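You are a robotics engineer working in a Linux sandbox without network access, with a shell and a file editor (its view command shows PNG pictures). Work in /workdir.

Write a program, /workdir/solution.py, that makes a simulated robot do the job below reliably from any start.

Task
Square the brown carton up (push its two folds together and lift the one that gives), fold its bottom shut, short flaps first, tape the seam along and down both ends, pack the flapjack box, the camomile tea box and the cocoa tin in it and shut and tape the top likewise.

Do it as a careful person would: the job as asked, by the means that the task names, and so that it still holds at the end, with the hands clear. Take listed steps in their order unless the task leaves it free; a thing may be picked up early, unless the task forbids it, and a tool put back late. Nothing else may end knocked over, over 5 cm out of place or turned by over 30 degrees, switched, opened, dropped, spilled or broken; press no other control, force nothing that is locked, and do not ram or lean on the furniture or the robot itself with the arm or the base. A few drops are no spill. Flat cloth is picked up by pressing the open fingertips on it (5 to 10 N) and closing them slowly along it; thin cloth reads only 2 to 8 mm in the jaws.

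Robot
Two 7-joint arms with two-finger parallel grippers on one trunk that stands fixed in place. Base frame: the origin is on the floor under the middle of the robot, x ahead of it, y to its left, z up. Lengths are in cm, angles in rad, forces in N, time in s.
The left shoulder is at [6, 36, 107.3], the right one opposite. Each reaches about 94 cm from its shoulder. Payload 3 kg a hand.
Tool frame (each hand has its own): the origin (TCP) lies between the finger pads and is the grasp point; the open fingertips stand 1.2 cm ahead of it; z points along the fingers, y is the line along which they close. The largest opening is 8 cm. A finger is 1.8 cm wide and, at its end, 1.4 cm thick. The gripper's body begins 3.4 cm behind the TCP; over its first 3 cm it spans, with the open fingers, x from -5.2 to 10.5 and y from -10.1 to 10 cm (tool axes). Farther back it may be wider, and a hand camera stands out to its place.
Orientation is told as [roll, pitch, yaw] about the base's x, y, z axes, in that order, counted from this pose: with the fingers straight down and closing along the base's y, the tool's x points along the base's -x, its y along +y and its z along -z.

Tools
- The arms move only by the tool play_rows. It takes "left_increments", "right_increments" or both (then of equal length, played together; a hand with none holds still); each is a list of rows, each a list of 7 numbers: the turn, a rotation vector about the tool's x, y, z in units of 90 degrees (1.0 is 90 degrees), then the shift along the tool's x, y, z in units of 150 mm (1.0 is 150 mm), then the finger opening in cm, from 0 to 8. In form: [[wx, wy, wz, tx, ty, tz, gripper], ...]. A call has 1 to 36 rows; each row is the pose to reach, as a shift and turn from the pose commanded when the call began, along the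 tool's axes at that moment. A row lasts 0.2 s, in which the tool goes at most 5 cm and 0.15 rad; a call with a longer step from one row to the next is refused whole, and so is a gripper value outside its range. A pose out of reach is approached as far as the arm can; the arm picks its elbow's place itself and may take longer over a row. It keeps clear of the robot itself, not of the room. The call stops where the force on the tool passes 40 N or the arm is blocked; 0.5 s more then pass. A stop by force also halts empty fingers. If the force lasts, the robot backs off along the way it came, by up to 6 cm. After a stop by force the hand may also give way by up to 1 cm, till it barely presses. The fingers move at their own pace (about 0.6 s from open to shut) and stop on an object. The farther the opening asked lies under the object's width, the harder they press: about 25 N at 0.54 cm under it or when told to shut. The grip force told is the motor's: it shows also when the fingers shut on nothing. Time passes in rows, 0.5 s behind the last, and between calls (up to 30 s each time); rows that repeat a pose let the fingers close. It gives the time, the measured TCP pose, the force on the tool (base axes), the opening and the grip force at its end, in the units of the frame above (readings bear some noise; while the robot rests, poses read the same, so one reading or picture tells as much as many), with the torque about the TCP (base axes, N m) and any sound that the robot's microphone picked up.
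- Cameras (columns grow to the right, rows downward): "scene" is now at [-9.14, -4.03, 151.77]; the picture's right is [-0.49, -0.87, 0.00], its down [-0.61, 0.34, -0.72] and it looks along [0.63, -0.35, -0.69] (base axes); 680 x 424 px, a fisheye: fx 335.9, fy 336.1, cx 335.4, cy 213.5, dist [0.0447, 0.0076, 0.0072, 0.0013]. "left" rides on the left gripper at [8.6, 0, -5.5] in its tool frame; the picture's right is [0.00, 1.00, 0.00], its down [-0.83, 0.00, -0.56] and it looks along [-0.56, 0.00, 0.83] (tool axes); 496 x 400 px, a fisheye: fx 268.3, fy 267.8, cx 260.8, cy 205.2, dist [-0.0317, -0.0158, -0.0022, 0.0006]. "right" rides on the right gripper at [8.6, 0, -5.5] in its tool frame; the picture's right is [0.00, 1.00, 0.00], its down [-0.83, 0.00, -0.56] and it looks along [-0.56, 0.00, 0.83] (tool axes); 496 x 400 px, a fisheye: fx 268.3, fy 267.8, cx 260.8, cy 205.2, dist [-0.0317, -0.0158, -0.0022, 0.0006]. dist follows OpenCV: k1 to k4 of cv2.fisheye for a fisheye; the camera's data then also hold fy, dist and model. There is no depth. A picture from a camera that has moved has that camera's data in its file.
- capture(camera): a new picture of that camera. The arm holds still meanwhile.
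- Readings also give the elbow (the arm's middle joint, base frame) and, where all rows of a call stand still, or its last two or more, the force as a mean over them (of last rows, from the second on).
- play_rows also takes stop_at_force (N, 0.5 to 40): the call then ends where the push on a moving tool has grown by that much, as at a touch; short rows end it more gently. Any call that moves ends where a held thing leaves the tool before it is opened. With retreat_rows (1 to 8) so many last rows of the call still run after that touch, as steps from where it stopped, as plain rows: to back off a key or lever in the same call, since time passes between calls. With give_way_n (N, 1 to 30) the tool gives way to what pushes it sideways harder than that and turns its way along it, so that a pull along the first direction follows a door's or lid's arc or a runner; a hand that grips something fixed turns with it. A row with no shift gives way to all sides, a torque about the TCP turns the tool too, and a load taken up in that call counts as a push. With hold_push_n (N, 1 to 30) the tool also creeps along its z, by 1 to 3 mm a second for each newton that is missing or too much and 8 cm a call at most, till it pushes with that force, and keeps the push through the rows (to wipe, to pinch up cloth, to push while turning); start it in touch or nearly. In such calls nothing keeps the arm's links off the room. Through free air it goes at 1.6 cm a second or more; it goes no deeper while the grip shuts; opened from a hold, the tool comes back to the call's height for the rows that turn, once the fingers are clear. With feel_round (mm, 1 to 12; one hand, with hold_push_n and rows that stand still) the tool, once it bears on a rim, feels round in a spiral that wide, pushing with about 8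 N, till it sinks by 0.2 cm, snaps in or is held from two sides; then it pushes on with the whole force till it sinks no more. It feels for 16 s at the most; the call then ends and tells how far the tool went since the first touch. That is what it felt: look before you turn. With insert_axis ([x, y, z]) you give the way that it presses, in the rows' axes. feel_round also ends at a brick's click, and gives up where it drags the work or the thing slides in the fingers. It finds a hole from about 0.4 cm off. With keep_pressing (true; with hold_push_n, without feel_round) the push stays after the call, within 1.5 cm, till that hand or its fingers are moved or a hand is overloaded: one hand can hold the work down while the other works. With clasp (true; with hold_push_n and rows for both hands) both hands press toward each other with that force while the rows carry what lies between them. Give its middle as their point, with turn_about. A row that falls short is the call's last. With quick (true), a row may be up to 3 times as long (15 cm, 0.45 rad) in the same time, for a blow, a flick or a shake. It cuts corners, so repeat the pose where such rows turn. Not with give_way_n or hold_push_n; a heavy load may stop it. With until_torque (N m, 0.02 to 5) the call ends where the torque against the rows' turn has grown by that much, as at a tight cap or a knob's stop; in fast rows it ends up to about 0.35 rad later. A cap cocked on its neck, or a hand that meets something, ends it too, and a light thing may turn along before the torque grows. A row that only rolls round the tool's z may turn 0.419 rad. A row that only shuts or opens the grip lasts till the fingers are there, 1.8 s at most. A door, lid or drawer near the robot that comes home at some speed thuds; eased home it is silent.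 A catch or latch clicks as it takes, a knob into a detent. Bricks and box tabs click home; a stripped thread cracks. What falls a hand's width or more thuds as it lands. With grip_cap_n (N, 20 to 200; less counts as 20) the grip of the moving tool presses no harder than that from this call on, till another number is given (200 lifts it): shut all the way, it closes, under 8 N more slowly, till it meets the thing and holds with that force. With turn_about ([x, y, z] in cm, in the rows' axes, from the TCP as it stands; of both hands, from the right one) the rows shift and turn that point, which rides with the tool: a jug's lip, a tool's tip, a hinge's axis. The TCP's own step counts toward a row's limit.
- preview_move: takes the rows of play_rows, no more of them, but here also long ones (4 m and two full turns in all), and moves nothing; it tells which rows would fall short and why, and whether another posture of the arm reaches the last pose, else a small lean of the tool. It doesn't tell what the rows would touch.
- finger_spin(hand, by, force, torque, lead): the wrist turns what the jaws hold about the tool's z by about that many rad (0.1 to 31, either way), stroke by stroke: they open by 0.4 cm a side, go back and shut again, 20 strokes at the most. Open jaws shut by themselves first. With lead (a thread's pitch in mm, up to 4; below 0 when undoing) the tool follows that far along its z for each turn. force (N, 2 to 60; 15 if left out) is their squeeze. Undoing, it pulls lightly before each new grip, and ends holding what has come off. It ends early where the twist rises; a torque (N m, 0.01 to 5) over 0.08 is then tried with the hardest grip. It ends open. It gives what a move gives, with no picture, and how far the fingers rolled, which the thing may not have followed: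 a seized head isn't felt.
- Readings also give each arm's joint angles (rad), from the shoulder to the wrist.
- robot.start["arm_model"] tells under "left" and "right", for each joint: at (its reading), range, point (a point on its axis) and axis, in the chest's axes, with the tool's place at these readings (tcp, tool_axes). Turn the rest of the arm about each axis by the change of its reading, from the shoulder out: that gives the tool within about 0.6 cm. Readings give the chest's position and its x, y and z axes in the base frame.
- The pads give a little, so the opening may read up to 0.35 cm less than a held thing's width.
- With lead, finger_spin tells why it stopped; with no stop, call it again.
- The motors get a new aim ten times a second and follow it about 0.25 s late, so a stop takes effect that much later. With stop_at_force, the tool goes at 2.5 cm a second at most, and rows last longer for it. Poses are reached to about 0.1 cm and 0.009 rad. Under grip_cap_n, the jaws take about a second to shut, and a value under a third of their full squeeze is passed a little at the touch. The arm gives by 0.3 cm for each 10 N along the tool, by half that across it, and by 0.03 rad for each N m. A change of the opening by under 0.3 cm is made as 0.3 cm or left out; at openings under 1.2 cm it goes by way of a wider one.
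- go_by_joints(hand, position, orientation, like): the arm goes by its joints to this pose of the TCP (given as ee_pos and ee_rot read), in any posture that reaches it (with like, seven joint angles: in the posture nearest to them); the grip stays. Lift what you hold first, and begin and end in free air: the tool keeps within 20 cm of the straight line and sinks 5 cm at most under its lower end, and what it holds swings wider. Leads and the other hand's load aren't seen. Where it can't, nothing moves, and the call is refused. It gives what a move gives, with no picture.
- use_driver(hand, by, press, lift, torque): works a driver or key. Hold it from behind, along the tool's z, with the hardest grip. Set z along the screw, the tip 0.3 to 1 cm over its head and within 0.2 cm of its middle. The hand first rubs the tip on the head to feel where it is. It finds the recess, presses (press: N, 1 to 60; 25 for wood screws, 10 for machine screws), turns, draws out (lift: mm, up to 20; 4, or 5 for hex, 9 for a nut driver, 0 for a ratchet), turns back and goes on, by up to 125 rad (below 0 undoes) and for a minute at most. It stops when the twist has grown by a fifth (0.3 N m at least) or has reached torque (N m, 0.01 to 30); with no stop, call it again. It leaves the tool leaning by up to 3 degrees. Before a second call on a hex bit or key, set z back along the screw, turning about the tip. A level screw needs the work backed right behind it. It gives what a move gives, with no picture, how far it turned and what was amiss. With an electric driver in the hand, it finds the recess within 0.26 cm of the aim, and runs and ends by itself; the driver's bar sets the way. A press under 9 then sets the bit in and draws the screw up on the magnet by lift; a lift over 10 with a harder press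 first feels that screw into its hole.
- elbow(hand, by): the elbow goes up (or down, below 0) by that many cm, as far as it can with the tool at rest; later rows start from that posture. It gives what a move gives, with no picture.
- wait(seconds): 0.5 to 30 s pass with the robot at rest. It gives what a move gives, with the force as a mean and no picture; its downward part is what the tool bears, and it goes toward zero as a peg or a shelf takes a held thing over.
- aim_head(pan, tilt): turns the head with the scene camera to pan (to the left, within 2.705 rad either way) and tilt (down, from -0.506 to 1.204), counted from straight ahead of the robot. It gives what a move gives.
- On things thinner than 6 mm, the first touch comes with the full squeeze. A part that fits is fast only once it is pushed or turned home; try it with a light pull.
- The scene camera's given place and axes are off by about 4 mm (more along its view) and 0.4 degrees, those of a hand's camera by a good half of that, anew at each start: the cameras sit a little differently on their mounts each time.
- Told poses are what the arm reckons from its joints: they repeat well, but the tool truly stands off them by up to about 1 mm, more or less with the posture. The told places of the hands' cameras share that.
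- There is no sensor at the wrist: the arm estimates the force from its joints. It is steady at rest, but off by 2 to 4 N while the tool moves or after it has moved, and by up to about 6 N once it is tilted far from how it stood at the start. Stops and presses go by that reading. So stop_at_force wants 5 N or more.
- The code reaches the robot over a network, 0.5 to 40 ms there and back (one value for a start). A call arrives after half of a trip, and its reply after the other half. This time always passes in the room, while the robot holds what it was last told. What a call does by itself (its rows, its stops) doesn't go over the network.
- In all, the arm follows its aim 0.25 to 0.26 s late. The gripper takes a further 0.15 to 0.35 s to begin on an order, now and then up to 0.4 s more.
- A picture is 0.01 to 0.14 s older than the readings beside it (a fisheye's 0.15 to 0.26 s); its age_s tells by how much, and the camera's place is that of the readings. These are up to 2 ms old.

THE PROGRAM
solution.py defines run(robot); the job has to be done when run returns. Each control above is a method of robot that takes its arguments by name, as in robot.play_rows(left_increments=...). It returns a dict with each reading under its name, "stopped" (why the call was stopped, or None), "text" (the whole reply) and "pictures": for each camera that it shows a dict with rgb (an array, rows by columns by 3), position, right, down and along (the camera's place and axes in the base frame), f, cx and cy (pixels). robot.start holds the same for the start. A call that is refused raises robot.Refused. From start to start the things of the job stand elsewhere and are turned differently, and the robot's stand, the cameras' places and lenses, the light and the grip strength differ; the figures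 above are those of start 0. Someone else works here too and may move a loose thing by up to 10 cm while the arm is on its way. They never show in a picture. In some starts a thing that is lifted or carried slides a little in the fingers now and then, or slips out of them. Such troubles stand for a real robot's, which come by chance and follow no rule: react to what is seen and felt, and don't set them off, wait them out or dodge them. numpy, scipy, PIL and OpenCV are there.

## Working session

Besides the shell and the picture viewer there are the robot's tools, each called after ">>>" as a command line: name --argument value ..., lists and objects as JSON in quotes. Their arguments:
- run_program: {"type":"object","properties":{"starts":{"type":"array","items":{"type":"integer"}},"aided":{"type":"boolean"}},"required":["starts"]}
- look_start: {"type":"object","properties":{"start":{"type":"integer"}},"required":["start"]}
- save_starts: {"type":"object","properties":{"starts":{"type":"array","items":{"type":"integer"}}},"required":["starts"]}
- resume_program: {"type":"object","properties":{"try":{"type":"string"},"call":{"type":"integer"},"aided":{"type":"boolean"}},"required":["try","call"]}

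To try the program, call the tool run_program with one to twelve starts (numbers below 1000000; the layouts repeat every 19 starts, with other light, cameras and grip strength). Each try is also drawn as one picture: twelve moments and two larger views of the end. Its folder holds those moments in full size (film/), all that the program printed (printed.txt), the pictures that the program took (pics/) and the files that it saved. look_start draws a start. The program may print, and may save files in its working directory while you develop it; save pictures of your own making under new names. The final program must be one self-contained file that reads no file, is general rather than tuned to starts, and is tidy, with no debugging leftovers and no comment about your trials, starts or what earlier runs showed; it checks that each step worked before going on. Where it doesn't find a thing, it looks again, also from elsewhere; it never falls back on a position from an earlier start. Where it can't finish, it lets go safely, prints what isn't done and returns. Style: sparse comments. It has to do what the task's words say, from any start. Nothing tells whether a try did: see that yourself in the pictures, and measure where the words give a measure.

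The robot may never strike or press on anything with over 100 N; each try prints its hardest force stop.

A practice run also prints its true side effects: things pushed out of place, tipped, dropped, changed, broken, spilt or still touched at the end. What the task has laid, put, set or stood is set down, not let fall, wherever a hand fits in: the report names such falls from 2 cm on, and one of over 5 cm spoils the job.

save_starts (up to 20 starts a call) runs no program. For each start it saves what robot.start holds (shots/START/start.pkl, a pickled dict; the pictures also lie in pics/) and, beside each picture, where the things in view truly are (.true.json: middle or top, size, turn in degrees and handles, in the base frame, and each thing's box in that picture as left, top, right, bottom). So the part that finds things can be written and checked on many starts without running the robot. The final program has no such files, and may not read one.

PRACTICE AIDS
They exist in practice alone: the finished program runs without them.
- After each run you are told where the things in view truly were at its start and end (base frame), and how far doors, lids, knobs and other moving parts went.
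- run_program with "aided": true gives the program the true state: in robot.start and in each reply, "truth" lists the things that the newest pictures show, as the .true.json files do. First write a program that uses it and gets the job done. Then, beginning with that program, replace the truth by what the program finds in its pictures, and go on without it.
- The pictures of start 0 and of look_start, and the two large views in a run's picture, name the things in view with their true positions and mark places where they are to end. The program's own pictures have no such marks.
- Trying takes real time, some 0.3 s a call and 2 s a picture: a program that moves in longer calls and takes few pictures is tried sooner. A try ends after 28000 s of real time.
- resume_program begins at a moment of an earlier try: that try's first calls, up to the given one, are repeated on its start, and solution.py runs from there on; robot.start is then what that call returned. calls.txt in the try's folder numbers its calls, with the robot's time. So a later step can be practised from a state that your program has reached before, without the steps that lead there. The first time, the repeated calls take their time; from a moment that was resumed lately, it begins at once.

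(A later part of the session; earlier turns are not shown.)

>>> run_program --starts '[53,66,67,68,70,71,73,74,75,76,77,78]' --aided true

```text
start 53: the program ran to its end; ended at 953 s after 438 calls; force stops 0; side effects: none; picture: runs/085_start53/film.png
truly, at the start (base frame, cm): brown carton middle [66.1, -29.8, 74.2], turned -98.0 degrees; flapjack box middle [69.5, -5.8, 76.1], turned 68.0 degrees; brown carton inside top [61.2, -29.1, 81.8], turned -98.0 degrees; camomile tea box middle [83.6, 8.1, 76.4], turned 13.0 degrees; cocoa tin middle [71.1, 6.5, 76.8], turned -6.0 degrees; brown carton front bottom flap middle [56.8, -28.5, 74.2], turned to 0.0 degrees (shut 90.0, open 0.0); brown carton left bottom flap middle [57.7, -25.0, 74.8], turned to 0.0 degrees (shut 90.0, open 0.0); brown carton back bottom flap middle [54.7, -43.3, 75.1], turned to 0.0 degrees (shut 90.0, open 0.0); brown carton left wall middle [66.6, -26.3, 74.8], turned to 2.0 degrees (shut 90.0, open 0.0); brown carton back wall middle [64.0, -44.6, 75.1], turned to 178.0 degrees (shut 90.0, open 0.0); brown carton left top flap middle [75.5, -27.6, 74.8], turned to 0.0 degrees (shut 90.0, open 0.0); brown carton front top flap middle [75.4, -31.1, 74.2], turned to 0.0 degrees (shut 90.0, open 0.0); brown carton back top flap middle [73.3, -45.9, 75.1], turned to 0.0 degrees (shut 90.0, open 0.0)
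truly, at the end (base frame, cm): brown carton middle [58.8, -9.1, 79.7], turned 149.0 degrees; brown carton right top flap middle [56.3, 1.6, 84.9], turned to 89.9 degrees (shut 90.0, open 0.0); brown carton back top flap middle [64.3, 1.1, 85.3], turned to 90.2 degrees (shut 90.0, open 0.0); brown carton right wall middle [53.0, 3.4, 79.7], turned to 87.5 degrees (shut 90.0, open 0.0); brown carton back wall middle [66.2, 4.4, 79.7], turned to 92.5 degrees (shut 90.0, open 0.0); brown carton front top flap middle [60.8, -5.8, 85.3], turned to 90.2 degrees (shut 90.0, open 0.0); brown carton left top flap middle [68.8, -6.3, 84.9], turned to 89.9 degrees (shut 90.0, open 0.0)
truly, parts that move: brown carton front bottom flap turns from 90 (shut) to 0 (open) degrees: 0 at the start, -1.5 to 90.3 on the way, 90 at the end; brown carton left bottom flap turns from 90 (shut) to 0 (open) degrees: 0 at the start, 0 to 112 on the way, 89.7 at the end; brown carton back bottom flap turns from 90 (shut) to 0 (open) degrees: 0 at the start, -4.9 to 90.3 on the way, 90 at the end; brown carton left wall turns from 90 (shut) to 0 (open) degrees: 2 at the start, 2 to 90.7 on the way, 87.5 at the end; brown carton back wall turns from 90 (shut) to 0 (open) degrees: 178 at the start, 89.3 to 178 on the way, 92.5 at the end; brown carton left top flap turns from 90 (shut) to 0 (open) degrees: 0 at the start, 0 to 111.2 on the way, 89.9 at the end; brown carton front top flap turns from 90 (shut) to 0 (open) degrees: 0 at the start, -115.5 to 90.3 on the way, 90.2 at the end; brown carton back top flap turns from 90 (shut) to 0 (open) degrees: 0 at the start, -112.9 to 90.3 on the way, 90.2 at the end
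438 DONE 438

start 66: the program ran to its end; ended at 976 s after 456 calls; force stops 0; side effects: none; picture: runs/085_start66/film.png
truly, at the start (base frame, cm): brown carton middle [62.1, -14.0, 74.2], turned -63.0 degrees; flapjack box middle [66.4, 19.0, 76.1], turned -92.0 degrees; brown carton inside top [57.7, -16.2, 81.8], turned -63.0 degrees; camomile tea box middle [84.0, 7.3, 76.4], turned -19.0 degrees; cocoa tin middle [60.7, 6.6, 76.8], turned -69.0 degrees; brown carton left bottom flap middle [52.5, -14.9, 74.8], turned to 0.0 degrees (shut 90.0, open 0.0); brown carton front bottom flap middle [53.8, -18.2, 74.2], turned to 0.0 degrees (shut 90.0, open 0.0); brown carton back bottom flap middle [60.5, -31.6, 75.1], turned to 0.0 degrees (shut 90.0, open 0.0); brown carton left wall middle [60.5, -10.8, 74.8], turned to 2.0 degrees (shut 90.0, open 0.0); brown carton back wall middle [68.9, -27.3, 75.1], turned to 178.0 degrees (shut 90.0, open 0.0); brown carton left top flap middle [68.6, -6.8, 74.8], turned to 0.0 degrees (shut 90.0, open 0.0); brown carton front top flap middle [70.5, -9.7, 74.2], turned to 0.0 degrees (shut 90.0, open 0.0); brown carton back top flap middle [77.3, -23.1, 75.1], turned to 0.0 degrees (shut 90.0, open 0.0)
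truly, at the end (base frame, cm): brown carton middle [58.2, -8.4, 79.7], turned 149.0 degrees; brown carton right top flap middle [55.6, 2.3, 84.9], turned to 89.9 degrees (shut 90.0, open 0.0); brown carton back top flap middle [63.6, 1.9, 85.3], turned to 90.2 degrees (shut 90.0, open 0.0); brown carton right wall middle [52.2, 4.1, 79.7], turned to 87.5 degrees (shut 90.0, open 0.0); brown carton back wall middle [65.5, 5.2, 79.7], turned to 92.5 degrees (shut 90.0, open 0.0); brown carton front top flap middle [60.2, -5.1, 85.3], turned to 90.2 degrees (shut 90.0, open 0.0); brown carton left top flap middle [68.1, -5.5, 84.9], turned to 89.9 degrees (shut 90.0, open 0.0); red tape gun middle [81.5, -53.8, 76.9], turned 2.0 degrees
truly, parts that move: brown carton left bottom flap turns from 90 (shut) to 0 (open) degrees: 0 at the start, 0 to 110.2 on the way, 89.7 at the end; brown carton front bottom flap turns from 90 (shut) to 0 (open) degrees: 0 at the start, -1.5 to 90.3 on the way, 90 at the end; brown carton back bottom flap turns from 90 (shut) to 0 (open) degrees: 0 at the start, -5 to 90.3 on the way, 90 at the end; brown carton left wall turns from 90 (shut) to 0 (open) degrees: 2 at the start, 2 to 91.2 on the way, 87.5 at the end; brown carton back wall turns from 90 (shut) to 0 (open) degrees: 178 at the start, 88.8 to 178 on the way, 92.5 at the end; brown carton left top flap turns from 90 (shut) to 0 (open) degrees: 0 at the start, -0.4 to 112.4 on the way, 89.9 at the end; brown carton front top flap turns from 90 (shut) to 0 (open) degrees: 0 at the start, -114.7 to 90.3 on the way, 90.2 at the end; brown carton back top flap turns from 90 (shut) to 0 (open) degrees: 0 at the start, -114.3 to 90.3 on the way, 90.2 at the end
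456 DONE 456

start 67: the program ran to its end; ended at 955 s after 442 calls; force stops 0; side effects: none; picture: runs/085_start67/film.png
truly, at the start (base frame, cm): brown carton middle [65.6, -16.6, 74.2], turned -49.0 degrees; flapjack box middle [65.9, 16.4, 76.1], turned -119.0 degrees; brown carton inside top [61.9, -19.9, 81.8], turned -49.0 degrees; camomile tea box middle [84.3, 19.2, 76.4], turned 94.0 degrees; cocoa tin middle [54.3, 3.8, 76.8], turned -53.0 degrees; brown carton front bottom flap middle [58.5, -22.7, 74.2], turned to 0.0 degrees (shut 90.0, open 0.0); brown carton left bottom flap middle [56.5, -19.8, 74.8], turned to 0.0 degrees (shut 90.0, open 0.0); brown carton back bottom flap middle [68.3, -34.1, 75.1], turned to 0.0 degrees (shut 90.0, open 0.0); brown carton left wall middle [63.3, -14.0, 74.8], turned to 2.0 degrees (shut 90.0, open 0.0); brown carton back wall middle [75.4, -28.0, 75.1], turned to 178.0 degrees (shut 90.0, open 0.0); red tape gun middle [70.5, -53.4, 76.9], turned 2.0 degrees; brown carton left top flap middle [70.2, -8.1, 74.8], turned to 0.0 degrees (shut 90.0, open 0.0); brown carton front top flap middle [72.7, -10.5, 74.2], turned to 0.0 degrees (shut 90.0, open 0.0); brown carton back top flap middle [82.5, -21.8, 75.1], turned to 0.0 degrees (shut 90.0, open 0.0)
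truly, at the end (base frame, cm): brown carton middle [59.5, -9.4, 79.7], turned 150.0 degrees; brown carton right top flap middle [56.8, 1.2, 84.9], turned to 89.9 degrees (shut 90.0, open 0.0); brown carton back top flap middle [64.8, 0.8, 85.3], turned to 90.2 degrees (shut 90.0, open 0.0); brown carton right wall middle [53.4, 3.0, 79.7], turned to 87.6 degrees (shut 90.0, open 0.0); brown carton back wall middle [66.7, 4.1, 79.7], turned to 92.4 degrees (shut 90.0, open 0.0); red tape gun middle [70.7, -53.2, 76.9], turned 3.0 degrees; brown carton front top flap middle [61.4, -6.2, 85.3], turned to 90.2 degrees (shut 90.0, open 0.0); brown carton left top flap middle [69.4, -6.5, 84.9], turned to 89.9 degrees (shut 90.0, open 0.0)
truly, parts that move: brown carton front bottom flap turns from 90 (shut) to 0 (open) degrees: 0 at the start, -1.5 to 90.3 on the way, 90 at the end; brown carton left bottom flap turns from 90 (shut) to 0 (open) degrees: 0 at the start, 0 to 110.1 on the way, 89.7 at the end; brown carton back bottom flap turns from 90 (shut) to 0 (open) degrees: 0 at the start, -5 to 90.3 on the way, 90 at the end; brown carton left wall turns from 90 (shut) to 0 (open) degrees: 2 at the start, 2 to 90.4 on the way, 87.6 at the end; brown carton back wall turns from 90 (shut) to 0 (open) degrees: 178 at the start, 89.6 to 178 on the way, 92.4 at the end; brown carton left top flap turns from 90 (shut) to 0 (open) degrees: 0 at the start, 0 to 111.1 on the way, 89.9 at the end; brown carton front top flap turns from 90 (shut) to 0 (open) degrees: 0 at the start, -113.9 to 90.3 on the way, 90.2 at the end; brown carton back top flap turns from 90 (shut) to 0 (open) degrees: 0 at the start, -112.4 to 90.3 on the way, 90.2 at the end
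442 DONE 442

start 68: the program ran to its end; ended at 1089 s after 505 calls; force stops 1, the hardest at 40 N; side effects: none; picture: runs/085_start68/film.png
truly, at the start (base frame, cm): brown carton middle [71.4, -21.0, 74.2], turned -87.0 degrees; flapjack box middle [63.8, 0.2, 76.1], turned 18.0 degrees; brown carton inside top [66.5, -21.3, 81.8], turned -87.0 degrees; camomile tea box middle [66.4, 20.3, 76.4], turned -8.0 degrees; cocoa tin middle [81.1, -2.2, 76.8], turned 77.0 degrees; brown carton back bottom flap middle [62.8, -36.4, 75.1], turned to 0.0 degrees (shut 90.0, open 0.0); brown carton front bottom flap middle [62.1, -21.5, 74.2], turned to 0.0 degrees (shut 90.0, open 0.0); brown carton left bottom flap middle [62.3, -17.9, 74.8], turned to 0.0 degrees (shut 90.0, open 0.0); brown carton back wall middle [72.1, -36.0, 75.1], turned to 178.0 degrees (shut 90.0, open 0.0); brown carton left wall middle [71.3, -17.5, 74.8], turned to 2.0 degrees (shut 90.0, open 0.0); brown carton back top flap middle [81.5, -35.5, 75.1], turned to 0.0 degrees (shut 90.0, open 0.0)
truly, at the end (base frame, cm): brown carton middle [58.6, -9.8, 79.7], turned 150.0 degrees; brown carton right top flap middle [55.9, 0.8, 84.9], turned to 89.9 degrees (shut 90.0, open 0.0); brown carton back top flap middle [63.9, 0.4, 85.3], turned to 90.2 degrees (shut 90.0, open 0.0); brown carton right wall middle [52.5, 2.6, 79.7], turned to 87.7 degrees (shut 90.0, open 0.0); brown carton back wall middle [65.8, 3.7, 79.7], turned to 92.3 degrees (shut 90.0, open 0.0); brown carton front top flap middle [60.5, -6.5, 85.3], turned to 90.2 degrees (shut 90.0, open 0.0); brown carton left top flap middle [68.5, -6.9, 84.9], turned to 89.9 degrees (shut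 90.0, open 0.0); red tape gun middle [82.6, -57.4, 76.9], turned 34.0 degrees
truly, parts that move: brown carton back bottom flap turns from 90 (shut) to 0 (open) degrees: 0 at the start, -4.9 to 90.3 on the way, 90 at the end; brown carton front bottom flap turns from 90 (shut) to 0 (open) degrees: 0 at the start, -1.4 to 90.3 on the way, 90 at the end; brown carton left bottom flap turns from 90 (shut) to 0 (open) degrees: 0 at the start, 0 to 110.2 on the way, 89.7 at the end; brown carton back wall turns from 90 (shut) to 0 (open) degrees: 178 at the start, 88.8 to 178 on the way, 92.3 at the end; brown carton left wall turns from 90 (shut) to 0 (open) degrees: 2 at the start, 2 to 91.2 on the way, 87.7 at the end; brown carton back top flap turns from 90 (shut) to 0 (open) degrees: 0 at the start, -114.4 to 90.3 on the way, 90.2 at the end; brown carton left top flap turns from 90 (shut) to 0 (open) degrees: 0 at the start, 0 to 111.7 on the way, 89.9 at the end; brown carton front top flap turns from 90 (shut) to 0 (open) degrees: 0 at the start, -113.9 to 90.3 on the way, 90.2 at the end
60 Trouble: stopped in row 3 (left hand): the force on the tool passed its limit at 40 N (the
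233 Trouble: a thing slipped out of the right hand
320 Trouble: the left hand missed its hold
505 DONE 505

start 70: the program ran to its end; ended at 969 s after 446 calls; force stops 0; side effects: none; picture: runs/085_start70/film.png
truly, at the start (base frame, cm): brown carton middle [69.9, -29.0, 74.2], turned -114.0 degrees; flapjack box middle [72.1, 4.7, 76.1], turned 23.0 degrees; brown carton inside top [65.4, -27.0, 81.8], turned -114.0 degrees; camomile tea box middle [86.3, -1.0, 76.4], turned 114.0 degrees; cocoa tin middle [59.4, -2.5, 76.8], turned 23.0 degrees; brown carton back bottom flap middle [55.3, -38.9, 75.1], turned to 0.0 degrees (shut 90.0, open 0.0); brown carton right bottom flap middle [54.2, -42.3, 74.4], turned to -0.0 degrees (shut 90.0, open 0.0); brown carton back wall middle [63.9, -42.7, 75.1], turned to 178.0 degrees (shut 90.0, open 0.0); brown carton front bottom flap middle [61.3, -25.2, 74.2], turned to 0.0 degrees (shut 90.0, open 0.0); brown carton left bottom flap middle [63.1, -22.2, 74.8], turned to 0.0 degrees (shut 90.0, open 0.0); brown carton left wall middle [71.3, -25.8, 74.8], turned to 2.0 degrees (shut 90.0, open 0.0); brown carton back top flap middle [72.5, -46.5, 75.1], turned to 0.0 degrees (shut 90.0, open 0.0); brown carton front top flap middle [78.5, -32.8, 74.2], turned to 0.0 degrees (shut 90.0, open 0.0); brown carton left top flap middle [79.6, -29.4, 74.8], turned to 0.0 degrees (shut 90.0, open 0.0)
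truly, at the end (base frame, cm): brown carton middle [60.2, -10.4, 79.7], turned 154.0 degrees; brown carton right top flap middle [56.8, 0.0, 84.9], turned to 89.9 degrees (shut 90.0, open 0.0); brown carton back top flap middle [64.8, 0.2, 85.3], turned to 90.2 degrees (shut 90.0, open 0.0); brown carton right wall middle [53.3, 1.6, 79.7], turned to 87.4 degrees (shut 90.0, open 0.0); brown carton back wall middle [66.5, 3.7, 79.7], turned to 92.6 degrees (shut 90.0, open 0.0); brown carton front top flap middle [61.9, -7.0, 85.3], turned to 90.2 degrees (shut 90.0, open 0.0); brown carton left top flap middle [69.9, -6.8, 84.9], turned to 89.9 degrees (shut 90.0, open 0.0)
truly, parts that move: brown carton back bottom flap turns from 90 (shut) to 0 (open) degrees: 0 at the start, -5.4 to 90.3 on the way, 90 at the end; brown carton right bottom flap turns from 90 (shut) to 0 (open) degrees: -0 at the start, -0 to 107.6 on the way, 89.8 at the end; brown carton back wall turns from 90 (shut) to 0 (open) degrees: 178 at the start, 88.9 to 178 on the way, 92.6 at the end; brown carton front bottom flap turns from 90 (shut) to 0 (open) degrees: 0 at the start, -1.4 to 90.3 on the way, 90 at the end; brown carton left bottom flap turns from 90 (shut) to 0 (open) degrees: 0 at the start, 0 to 111.7 on the way, 89.7 at the end; brown carton left wall turns from 90 (shut) to 0 (open) degrees: 2 at the start, 2 to 91.1 on the way, 87.4 at the end; brown carton back top flap turns from 90 (shut) to 0 (open) degrees: 0 at the start, -112.9 to 90.3 on the way, 90.2 at the end; brown carton front top flap turns from 90 (shut) to 0 (open) degrees: 0 at the start, -114.8 to 90.3 on the way, 90.2 at the end
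446 DONE 446

start 71: the program ran to its end; ended at 1066 s after 501 calls; force stops 2, the hardest at 40 N; side effects: none; picture: runs/085_start71/film.png
truly, at the start (base frame, cm): brown carton middle [58.9, -23.8, 74.2], turned -91.0 degrees; flapjack box middle [71.9, 21.9, 76.1], turned 86.0 degrees; brown carton inside top [54.0, -23.7, 81.8], turned -91.0 degrees; camomile tea box middle [74.1, 4.0, 76.4], turned -5.0 degrees; cocoa tin middle [60.5, -6.9, 76.8], turned -68.0 degrees; brown carton back bottom flap middle [49.2, -38.6, 75.1], turned to 0.0 degrees (shut 90.0, open 0.0); brown carton back wall middle [58.6, -38.8, 75.1], turned to 178.0 degrees (shut 90.0, open 0.0); brown carton back top flap middle [68.0, -39.0, 75.1], turned to 0.0 degrees (shut 90.0, open 0.0); brown carton front bottom flap middle [49.5, -23.6, 74.2], turned to 0.0 degrees (shut 90.0, open 0.0); brown carton left bottom flap middle [50.0, -20.1, 74.8], turned to 0.0 degrees (shut 90.0, open 0.0); brown carton left wall middle [59.0, -20.3, 74.8], turned to 2.0 degrees (shut 90.0, open 0.0); brown carton front top flap middle [68.3, -24.0, 74.2], turned to 0.0 degrees (shut 90.0, open 0.0); brown carton left top flap middle [68.0, -20.5, 74.8], turned to 0.0 degrees (shut 90.0, open 0.0)
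truly, at the end (base frame, cm): brown carton middle [58.5, -9.0, 79.7], turned 148.0 degrees; brown carton right top flap middle [56.2, 1.7, 84.9], turned to 89.9 degrees (shut 90.0, open 0.0); brown carton back top flap middle [64.1, 1.1, 85.3], turned to 90.3 degrees (shut 90.0, open 0.0); brown carton right wall middle [52.9, 3.6, 79.7], turned to 87.4 degrees (shut 90.0, open 0.0); brown carton back wall middle [66.1, 4.4, 79.7], turned to 92.6 degrees (shut 90.0, open 0.0); brown carton front top flap middle [60.6, -5.7, 85.3], turned to 90.3 degrees (shut 90.0, open 0.0); brown carton left top flap middle [68.5, -6.3, 84.9], turned to 89.9 degrees (shut 90.0, open 0.0)
truly, parts that move: brown carton back bottom flap turns from 90 (shut) to 0 (open) degrees: 0 at the start, -5.4 to 90.3 on the way, 90.1 at the end; brown carton back wall turns from 90 (shut) to 0 (open) degrees: 178 at the start, 87.2 to 178 on the way, 92.6 at the end; brown carton back top flap turns from 90 (shut) to 0 (open) degrees: 0 at the start, -113.2 to 90.3 on the way, 90.3 at the end; brown carton front bottom flap turns from 90 (shut) to 0 (open) degrees: 0 at the start, -1.5 to 90.3 on the way, 90 at the end; brown carton left bottom flap turns from 90 (shut) to 0 (open) degrees: 0 at the start, 0 to 111.3 on the way, 89.7 at the end; brown carton left wall turns from 90 (shut) to 0 (open) degrees: 2 at the start, 2 to 92.8 on the way, 87.4 at the end; brown carton front top flap turns from 90 (shut) to 0 (open) degrees: 0 at the start, -113.1 to 90.3 on the way, 90.3 at the end; brown carton left top flap turns from 90 (shut) to 0 (open) degrees: 0 at the start, 0 to 111.8 on the way, 89.9 at the end
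61 Trouble: stopped in row 2 (left hand): the force on the tool passed its limit at 40 N (the
79 Trouble: stopped in row 2 (left hand): the force on the tool passed its limit at 40 N (the
316 Trouble: a thing slipped out of the left hand
501 DONE 501

start 73: the program ran to its end; ended at 1046 s after 499 calls; force stops 0; side effects: none; picture: runs/085_start73/film.png
truly, at the start (base frame, cm): brown carton middle [69.0, -30.2, 74.2], turned -85.0 degrees; flapjack box middle [69.4, -3.5, 76.1], turned 75.0 degrees; brown carton inside top [64.0, -30.7, 81.8], turned -85.0 degrees; camomile tea box middle [69.4, 13.3, 76.4], turned -134.0 degrees; cocoa tin middle [53.3, -3.2, 76.8], turned 31.0 degrees; brown carton back bottom flap middle [61.0, -46.0, 75.1], turned to 0.0 degrees (shut 90.0, open 0.0); brown carton front bottom flap middle [59.6, -31.1, 74.2], turned to 0.0 degrees (shut 90.0, open 0.0); brown carton left bottom flap middle [59.7, -27.6, 74.8], turned to 0.0 degrees (shut 90.0, open 0.0); brown carton back wall middle [70.4, -45.1, 75.1], turned to 178.0 degrees (shut 90.0, open 0.0); brown carton left wall middle [68.6, -26.7, 74.8], turned to 2.0 degrees (shut 90.0, open 0.0); brown carton back top flap middle [79.7, -44.3, 75.1], turned to 0.0 degrees (shut 90.0, open 0.0); brown carton front top flap middle [78.3, -29.3, 74.2], turned to 0.0 degrees (shut 90.0, open 0.0); brown carton left top flap middle [77.6, -25.9, 74.8], turned to 0.0 degrees (shut 90.0, open 0.0); red tape gun middle [77.6, -66.9, 76.9], turned 28.0 degrees
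truly, at the end (base frame, cm): brown carton middle [58.7, -10.0, 79.7], turned 150.0 degrees; brown carton right top flap middle [55.9, 0.7, 84.9], turned to 89.9 degrees (shut 90.0, open 0.0); brown carton back top flap middle [63.9, 0.4, 85.3], turned to 90.3 degrees (shut 90.0, open 0.0); brown carton right wall middle [52.5, 2.4, 79.7], turned to 87.4 degrees (shut 90.0, open 0.0); brown carton back wall middle [65.8, 3.7, 79.7], turned to 92.6 degrees (shut 90.0, open 0.0); brown carton front top flap middle [60.6, -6.6, 85.3], turned to 90.2 degrees (shut 90.0, open 0.0); brown carton left top flap middle [68.6, -6.9, 84.9], turned to 89.9 degrees (shut 90.0, open 0.0)
truly, parts that move: brown carton back bottom flap turns from 90 (shut) to 0 (open) degrees: 0 at the start, -5.8 to 90.3 on the way, 90.1 at the end; brown carton front bottom flap turns from 90 (shut) to 0 (open) degrees: 0 at the start, -1.5 to 90.3 on the way, 90 at the end; brown carton left bottom flap turns from 90 (shut) to 0 (open) degrees: 0 at the start, 0 to 111.2 on the way, 89.7 at the end; brown carton back wall turns from 90 (shut) to 0 (open) degrees: 178 at the start, 89 to 178 on the way, 92.6 at the end; brown carton left wall turns from 90 (shut) to 0 (open) degrees: 2 at the start, 2 to 91 on the way, 87.4 at the end; brown carton back top flap turns from 90 (shut) to 0 (open) degrees: 0 at the start, -112.2 to 90.3 on the way, 90.3 at the end; brown carton front top flap turns from 90 (shut) to 0 (open) degrees: 0 at the start, -113.6 to 90.3 on the way, 90.2 at the end; brown carton left top flap turns from 90 (shut) to 0 (open) degrees: 0 at the start, -0.1 to 113.8 on the way, 89.9 at the end
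24 Trouble: the left hand missed its hold
49 Trouble: a thing slipped out of the left hand
336 Trouble: a thing slipped out of the left hand
499 DONE 499

start 74: the program ran to its end; ended at 1165 s after 553 calls; force stops 1, the hardest at 40 N; side effects: none; picture: runs/085_start74/film.png
truly, at the start (base frame, cm): flapjack box middle [59.2, 14.5, 76.1], turned -151.0 degrees; brown carton inside top [72.8, -17.6, 81.8], turned -132.0 degrees; camomile tea box middle [76.8, 4.7, 76.4], turned 124.0 degrees; cocoa tin middle [56.4, -13.4, 76.8], turned -89.0 degrees; brown carton right bottom flap middle [57.5, -28.7, 74.4], turned to -0.0 degrees (shut 90.0, open 0.0); brown carton back bottom flap middle [59.5, -25.8, 75.1], turned to 0.0 degrees (shut 90.0, open 0.0); brown carton back wall middle [66.5, -32.1, 75.1], turned to 178.0 degrees (shut 90.0, open 0.0); brown carton back top flap middle [73.6, -38.3, 75.1], turned to 0.0 degrees (shut 90.0, open 0.0); brown carton front bottom flap middle [69.5, -14.6, 74.2], turned to 0.0 degrees (shut 90.0, open 0.0); brown carton left bottom flap middle [72.1, -12.3, 74.8], turned to 0.0 degrees (shut 90.0, open 0.0)
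truly, at the end (base frame, cm): brown carton middle [58.1, -9.3, 79.7], turned 146.0 degrees; brown carton right top flap middle [56.2, 1.6, 84.9], turned to 90.0 degrees (shut 90.0, open 0.0); brown carton back top flap middle [64.1, 0.6, 85.3], turned to 90.3 degrees (shut 90.0, open 0.0); brown carton right wall middle [52.9, 3.6, 79.7], turned to 87.4 degrees (shut 90.0, open 0.0); brown carton back wall middle [66.2, 3.8, 79.7], turned to 92.6 degrees (shut 90.0, open 0.0); brown carton front top flap middle [60.3, -6.1, 85.3], turned to 90.2 degrees (shut 90.0, open 0.0); brown carton left top flap middle [68.2, -7.0, 84.9], turned to 90.0 degrees (shut 90.0, open 0.0); red tape gun middle [69.8, -62.9, 76.9], turned -15.0 degrees
truly, parts that move: brown carton right bottom flap turns from 90 (shut) to 0 (open) degrees: -0 at the start, -0 to 108.1 on the way, 89.8 at the end; brown carton back bottom flap turns from 90 (shut) to 0 (open) degrees: 0 at the start, -5.2 to 90.3 on the way, 90.1 at the end; brown carton back wall turns from 90 (shut) to 0 (open) degrees: 178 at the start, 88.6 to 178 on the way, 92.6 at the end; brown carton back top flap turns from 90 (shut) to 0 (open) degrees: 0 at the start, -114.4 to 90.3 on the way, 90.3 at the end; brown carton front bottom flap turns from 90 (shut) to 0 (open) degrees: 0 at the start, -1.5 to 90.3 on the way, 90 at the end; brown carton left bottom flap turns from 90 (shut) to 0 (open) degrees: 0 at the start, 0 to 109.2 on the way, 89.7 at the end; brown carton left wall turns from 90 (shut) to 0 (open) degrees: 2 at the start, 2 to 91.4 on the way, 87.4 at the end; brown carton left top flap turns from 90 (shut) to 0 (open) degrees: 0 at the start, 0 to 111 on the way, 90 at the end
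79 Trouble: the carton did not open
318 Trouble: something is in the way of the left hand
445 Trouble: stopped in row 1 (left hand): the force on the tool passed its limit at 40 N (the
553 DONE 553

start 75: the program ran to its end; ended at 947 s after 431 calls; force stops 0; side effects: none; picture: runs/085_start75/film.png
truly, at the start (base frame, cm): brown carton middle [64.1, -24.8, 74.2], turned -67.0 degrees; flapjack box middle [66.6, 19.4, 76.1], turned 26.0 degrees; brown carton inside top [59.5, -26.7, 81.8], turned -67.0 degrees; camomile tea box middle [82.1, 7.9, 76.4], turned -139.0 degrees; cocoa tin middle [69.7, 4.4, 76.8], turned -72.0 degrees; brown carton back bottom flap middle [61.4, -42.3, 75.1], turned to 0.0 degrees (shut 90.0, open 0.0); brown carton front bottom flap middle [55.5, -28.5, 74.2], turned to 0.0 degrees (shut 90.0, open 0.0); brown carton left bottom flap middle [54.5, -25.1, 74.8], turned to 0.0 degrees (shut 90.0, open 0.0); brown carton back wall middle [70.0, -38.6, 75.1], turned to 178.0 degrees (shut 90.0, open 0.0); brown carton left wall middle [62.7, -21.6, 74.8], turned to 2.0 degrees (shut 90.0, open 0.0); brown carton left top flap middle [71.0, -18.0, 74.8], turned to 0.0 degrees (shut 90.0, open 0.0); brown carton back top flap middle [78.6, -34.9, 75.1], turned to 0.0 degrees (shut 90.0, open 0.0); brown carton front top flap middle [72.7, -21.1, 74.2], turned to 0.0 degrees (shut 90.0, open 0.0); red tape gun middle [74.4, -58.1, 76.9], turned 17.0 degrees
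truly, at the end (base frame, cm): brown carton middle [58.7, -9.0, 79.7], turned 148.0 degrees; brown carton right top flap middle [56.4, 1.8, 84.9], turned to 89.9 degrees (shut 90.0, open 0.0); brown carton back top flap middle [64.4, 1.1, 85.3], turned to 90.2 degrees (shut 90.0, open 0.0); brown carton right wall middle [53.1, 3.7, 79.7], turned to 87.5 degrees (shut 90.0, open 0.0); brown carton back wall middle [66.4, 4.3, 79.7], turned to 92.5 degrees (shut 90.0, open 0.0); brown carton front top flap middle [60.8, -5.7, 85.3], turned to 90.2 degrees (shut 90.0, open 0.0); red tape gun middle [74.5, -57.8, 76.9], turned 18.0 degrees; brown carton left top flap middle [68.7, -6.4, 84.9], turned to 89.9 degrees (shut 90.0, open 0.0)
truly, parts that move: brown carton back bottom flap turns from 90 (shut) to 0 (open) degrees: 0 at the start, -5.8 to 90.3 on the way, 90 at the end; brown carton front bottom flap turns from 90 (shut) to 0 (open) degrees: 0 at the start, -1.4 to 90.3 on the way, 90 at the end; brown carton left bottom flap turns from 90 (shut) to 0 (open) degrees: 0 at the start, 0 to 112.2 on the way, 89.7 at the end; brown carton back wall turns from 90 (shut) to 0 (open) degrees: 178 at the start, 88.5 to 178 on the way, 92.5 at the end; brown carton left wall turns from 90 (shut) to 0 (open) degrees: 2 at the start, 2 to 91.5 on the way, 87.5 at the end; brown carton left top flap turns from 90 (shut) to 0 (open) degrees: 0 at the start, 0 to 110.1 on the way, 89.9 at the end; brown carton back top flap turns from 90 (shut) to 0 (open) degrees: 0 at the start, -113.1 to 90.3 on the way, 90.2 at the end; brown carton front top flap turns from 90 (shut) to 0 (open) degrees: 0 at the start, -114.4 to 90.3 on the way, 90.2 at the end
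431 DONE 431

start 76: the program ran to its end; ended at 1359 s after 544 calls; force stops 0; side effects: none; picture: runs/085_start76/film.png
truly, at the start (base frame, cm): brown carton middle [73.9, -19.0, 74.2], turned -99.0 degrees; flapjack box middle [78.9, 4.9, 76.1], turned 88.0 degrees; brown carton inside top [69.0, -18.2, 81.8], turned -99.0 degrees; camomile tea box middle [89.8, 18.7, 76.4], turned 162.0 degrees; cocoa tin middle [64.2, 3.4, 76.8], turned -133.0 degrees; brown carton back bottom flap middle [62.4, -32.4, 75.1], turned to 0.0 degrees (shut 90.0, open 0.0); brown carton right bottom flap middle [62.2, -35.9, 74.4], turned to -0.0 degrees (shut 90.0, open 0.0); brown carton front bottom flap middle [64.6, -17.6, 74.2], turned to 0.0 degrees (shut 90.0, open 0.0); brown carton left bottom flap middle [65.5, -14.2, 74.8], turned to 0.0 degrees (shut 90.0, open 0.0); brown carton back wall middle [71.7, -33.8, 75.1], turned to 178.0 degrees (shut 90.0, open 0.0); brown carton left wall middle [74.4, -15.5, 74.8], turned to 2.0 degrees (shut 90.0, open 0.0)
truly, at the end (base frame, cm): brown carton middle [60.2, -10.2, 79.7], turned 152.0 degrees; brown carton right top flap middle [57.0, 0.3, 84.9], turned to 89.9 degrees (shut 90.0, open 0.0); brown carton back top flap middle [65.0, 0.3, 85.3], turned to 90.2 degrees (shut 90.0, open 0.0); brown carton right wall middle [53.6, 2.0, 79.7], turned to 87.4 degrees (shut 90.0, open 0.0); brown carton back wall middle [66.8, 3.7, 79.7], turned to 92.6 degrees (shut 90.0, open 0.0); brown carton front top flap middle [62.0, -6.8, 85.3], turned to 90.2 degrees (shut 90.0, open 0.0); red tape gun middle [76.5, -55.2, 76.9], turned 17.0 degrees; brown carton left top flap middle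 [69.9, -6.9, 84.9], turned to 89.9 degrees (shut 90.0, open 0.0)
truly, parts that move: brown carton back bottom flap turns from 90 (shut) to 0 (open) degrees: 0 at the start, -5.5 to 90.3 on the way, 90 at the end; brown carton right bottom flap turns from 90 (shut) to 0 (open) degrees: -0 at the start, -0 to 111.7 on the way, 89.7 at the end; brown carton front bottom flap turns from 90 (shut) to 0 (open) degrees: 0 at the start, -1.4 to 90.3 on the way, 90 at the end; brown carton left bottom flap turns from 90 (shut) to 0 (open) degrees: 0 at the start, 0 to 111.9 on the way, 89.7 at the end; brown carton back wall turns from 90 (shut) to 0 (open) degrees: 178 at the start, 88.8 to 178 on the way, 92.6 at the end; brown carton left wall turns from 90 (shut) to 0 (open) degrees: 2 at the start, 2 to 91.2 on the way, 87.4 at the end; brown carton back top flap turns from 90 (shut) to 0 (open) degrees: 0 at the start, -113.5 to 90.3 on the way, 90.2 at the end; brown carton left top flap turns from 90 (shut) to 0 (open) degrees: 0 at the start, 0 to 111.4 on the way, 89.9 at the end
97 Trouble: the carton is not to be seen
135 Trouble: the carton is not to be seen
158 Trouble: the carton is not to be seen
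184 Trouble: the carton is not to be seen
544 DONE 544

start 77: the program ran to its end; ended at 1006 s after 456 calls; force stops 0; side effects: none; picture: runs/085_start77/film.png
truly, at the start (base frame, cm): brown carton middle [66.6, -15.0, 74.2], turned -87.0 degrees; flapjack box middle [71.8, 6.3, 76.1], turned 152.0 degrees; brown carton inside top [61.7, -15.3, 81.8], turned -87.0 degrees; camomile tea box middle [86.4, 13.6, 76.4], turned -152.0 degrees; cocoa tin middle [60.6, 16.3, 76.8], turned 78.0 degrees; brown carton back bottom flap middle [58.1, -30.5, 75.1], turned to 0.0 degrees (shut 90.0, open 0.0); brown carton front bottom flap middle [57.3, -15.6, 74.2], turned to 0.0 degrees (shut 90.0, open 0.0); brown carton left bottom flap middle [57.5, -12.0, 74.8], turned to 0.0 degrees (shut 90.0, open 0.0); brown carton back wall middle [67.5, -30.0, 75.1], turned to 178.0 degrees (shut 90.0, open 0.0); brown carton left wall middle [66.5, -11.5, 74.8], turned to 2.0 degrees (shut 90.0, open 0.0); brown carton back top flap middle [76.9, -29.5, 75.1], turned to 0.0 degrees (shut 90.0, open 0.0); brown carton front top flap middle [76.0, -14.5, 74.2], turned to 0.0 degrees (shut 90.0, open 0.0); brown carton left top flap middle [75.4, -11.0, 74.8], turned to 0.0 degrees (shut 90.0, open 0.0)
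truly, at the end (base frame, cm): brown carton middle [58.4, -8.7, 79.7], turned 151.0 degrees; brown carton right top flap middle [55.4, 1.8, 84.9], turned to 89.9 degrees (shut 90.0, open 0.0); brown carton back top flap middle [63.4, 1.7, 85.3], turned to 90.2 degrees (shut 90.0, open 0.0); brown carton right wall middle [52.0, 3.5, 79.7], turned to 87.6 degrees (shut 90.0, open 0.0); brown carton back wall middle [65.2, 5.1, 79.7], turned to 92.4 degrees (shut 90.0, open 0.0); brown carton front top flap middle [60.2, -5.3, 85.3], turned to 90.2 degrees (shut 90.0, open 0.0); brown carton left top flap middle [68.2, -5.5, 84.9], turned to 89.9 degrees (shut 90.0, open 0.0); red tape gun middle [82.1, -57.9, 76.9], turned 28.0 degrees
truly, parts that move: brown carton back bottom flap turns from 90 (shut) to 0 (open) degrees: 0 at the start, -5.5 to 90.3 on the way, 90 at the end; brown carton front bottom flap turns from 90 (shut) to 0 (open) degrees: 0 at the start, -1.4 to 90.3 on the way, 90 at the end; brown carton left bottom flap turns from 90 (shut) to 0 (open) degrees: 0 at the start, 0 to 112.7 on the way, 89.7 at the end; brown carton back wall turns from 90 (shut) to 0 (open) degrees: 178 at the start, 89.5 to 178 on the way, 92.4 at the end; brown carton left wall turns from 90 (shut) to 0 (open) degrees: 2 at the start, 2 to 90.5 on the way, 87.6 at the end; brown carton back top flap turns from 90 (shut) to 0 (open) degrees: 0 at the start, -112.1 to 90.3 on the way, 90.2 at the end; brown carton front top flap turns from 90 (shut) to 0 (open) degrees: 0 at the start, -113.3 to 90.3 on the way, 90.2 at the end; brown carton left top flap turns from 90 (shut) to 0 (open) degrees: 0 at the start, 0 to 111.1 on the way, 89.9 at the end
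456 DONE 456

start 78: the program ran to its end; ended at 967 s after 448 calls; force stops 0; side effects: none; picture: runs/085_start78/film.png
truly, at the start (base frame, cm): brown carton middle [68.2, -26.1, 74.2], turned -61.0 degrees; flapjack box middle [71.5, -3.9, 76.1], turned -164.0 degrees; brown carton inside top [63.8, -28.5, 81.8], turned -61.0 degrees; camomile tea box middle [80.5, 12.3, 76.4], turned -65.0 degrees; cocoa tin middle [67.8, 16.7, 76.8], turned 122.0 degrees; brown carton left bottom flap middle [58.6, -27.5, 74.8], turned to 0.0 degrees (shut 90.0, open 0.0); brown carton front bottom flap middle [60.0, -30.7, 74.2], turned to 0.0 degrees (shut 90.0, open 0.0); brown carton left wall middle [66.4, -23.1, 74.8], turned to 2.0 degrees (shut 90.0, open 0.0); brown carton back bottom flap middle [67.3, -43.8, 75.1], turned to 0.0 degrees (shut 90.0, open 0.0); brown carton left top flap middle [74.3, -18.6, 74.8], turned to 0.0 degrees (shut 90.0, open 0.0); brown carton back wall middle [75.5, -39.2, 75.1], turned to 178.0 degrees (shut 90.0, open 0.0); brown carton front top flap middle [76.3, -21.5, 74.2], turned to 0.0 degrees (shut 90.0, open 0.0); brown carton back top flap middle [83.7, -34.6, 75.1], turned to 0.0 degrees (shut 90.0, open 0.0)
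truly, at the end (base frame, cm): brown carton middle [58.8, -10.0, 79.7], turned 152.0 degrees; brown carton right top flap middle [55.7, 0.5, 84.9], turned to 89.9 degrees (shut 90.0, open 0.0); brown carton back top flap middle [63.7, 0.5, 85.3], turned to 90.2 degrees (shut 90.0, open 0.0); brown carton back wall middle [65.4, 3.8, 79.7], turned to 92.3 degrees (shut 90.0, open 0.0); brown carton right wall middle [52.2, 2.1, 79.7], turned to 87.7 degrees (shut 90.0, open 0.0); brown carton front top flap middle [60.6, -6.6, 85.3], turned to 90.2 degrees (shut 90.0, open 0.0); brown carton left top flap middle [68.6, -6.6, 84.9], turned to 89.9 degrees (shut 90.0, open 0.0)
truly, parts that move: brown carton left bottom flap turns from 90 (shut) to 0 (open) degrees: 0 at the start, 0 to 110.8 on the way, 89.7 at the end; brown carton front bottom flap turns from 90 (shut) to 0 (open) degrees: 0 at the start, -1.6 to 90.3 on the way, 90 at the end; brown carton left wall turns from 90 (shut) to 0 (open) degrees: 2 at the start, 2 to 91 on the way, 87.7 at the end; brown carton back bottom flap turns from 90 (shut) to 0 (open) degrees: 0 at the start, -5.2 to 90.3 on the way, 90 at the end; brown carton left top flap turns from 90 (shut) to 0 (open) degrees: 0 at the start, 0 to 111.4 on the way, 89.9 at the end; brown carton back wall turns from 90 (shut) to 0 (open) degrees: 178 at the start, 89 to 178 on the way, 92.3 at the end; brown carton front top flap turns from 90 (shut) to 0 (open) degrees: 0 at the start, -114.6 to 90.3 on the way, 90.2 at the end; brown carton back top flap turns from 90 (shut) to 0 (open) degrees: 0 at the start, -112.7 to 90.3 on the way, 90.2 at the end
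448 DONE 448
```

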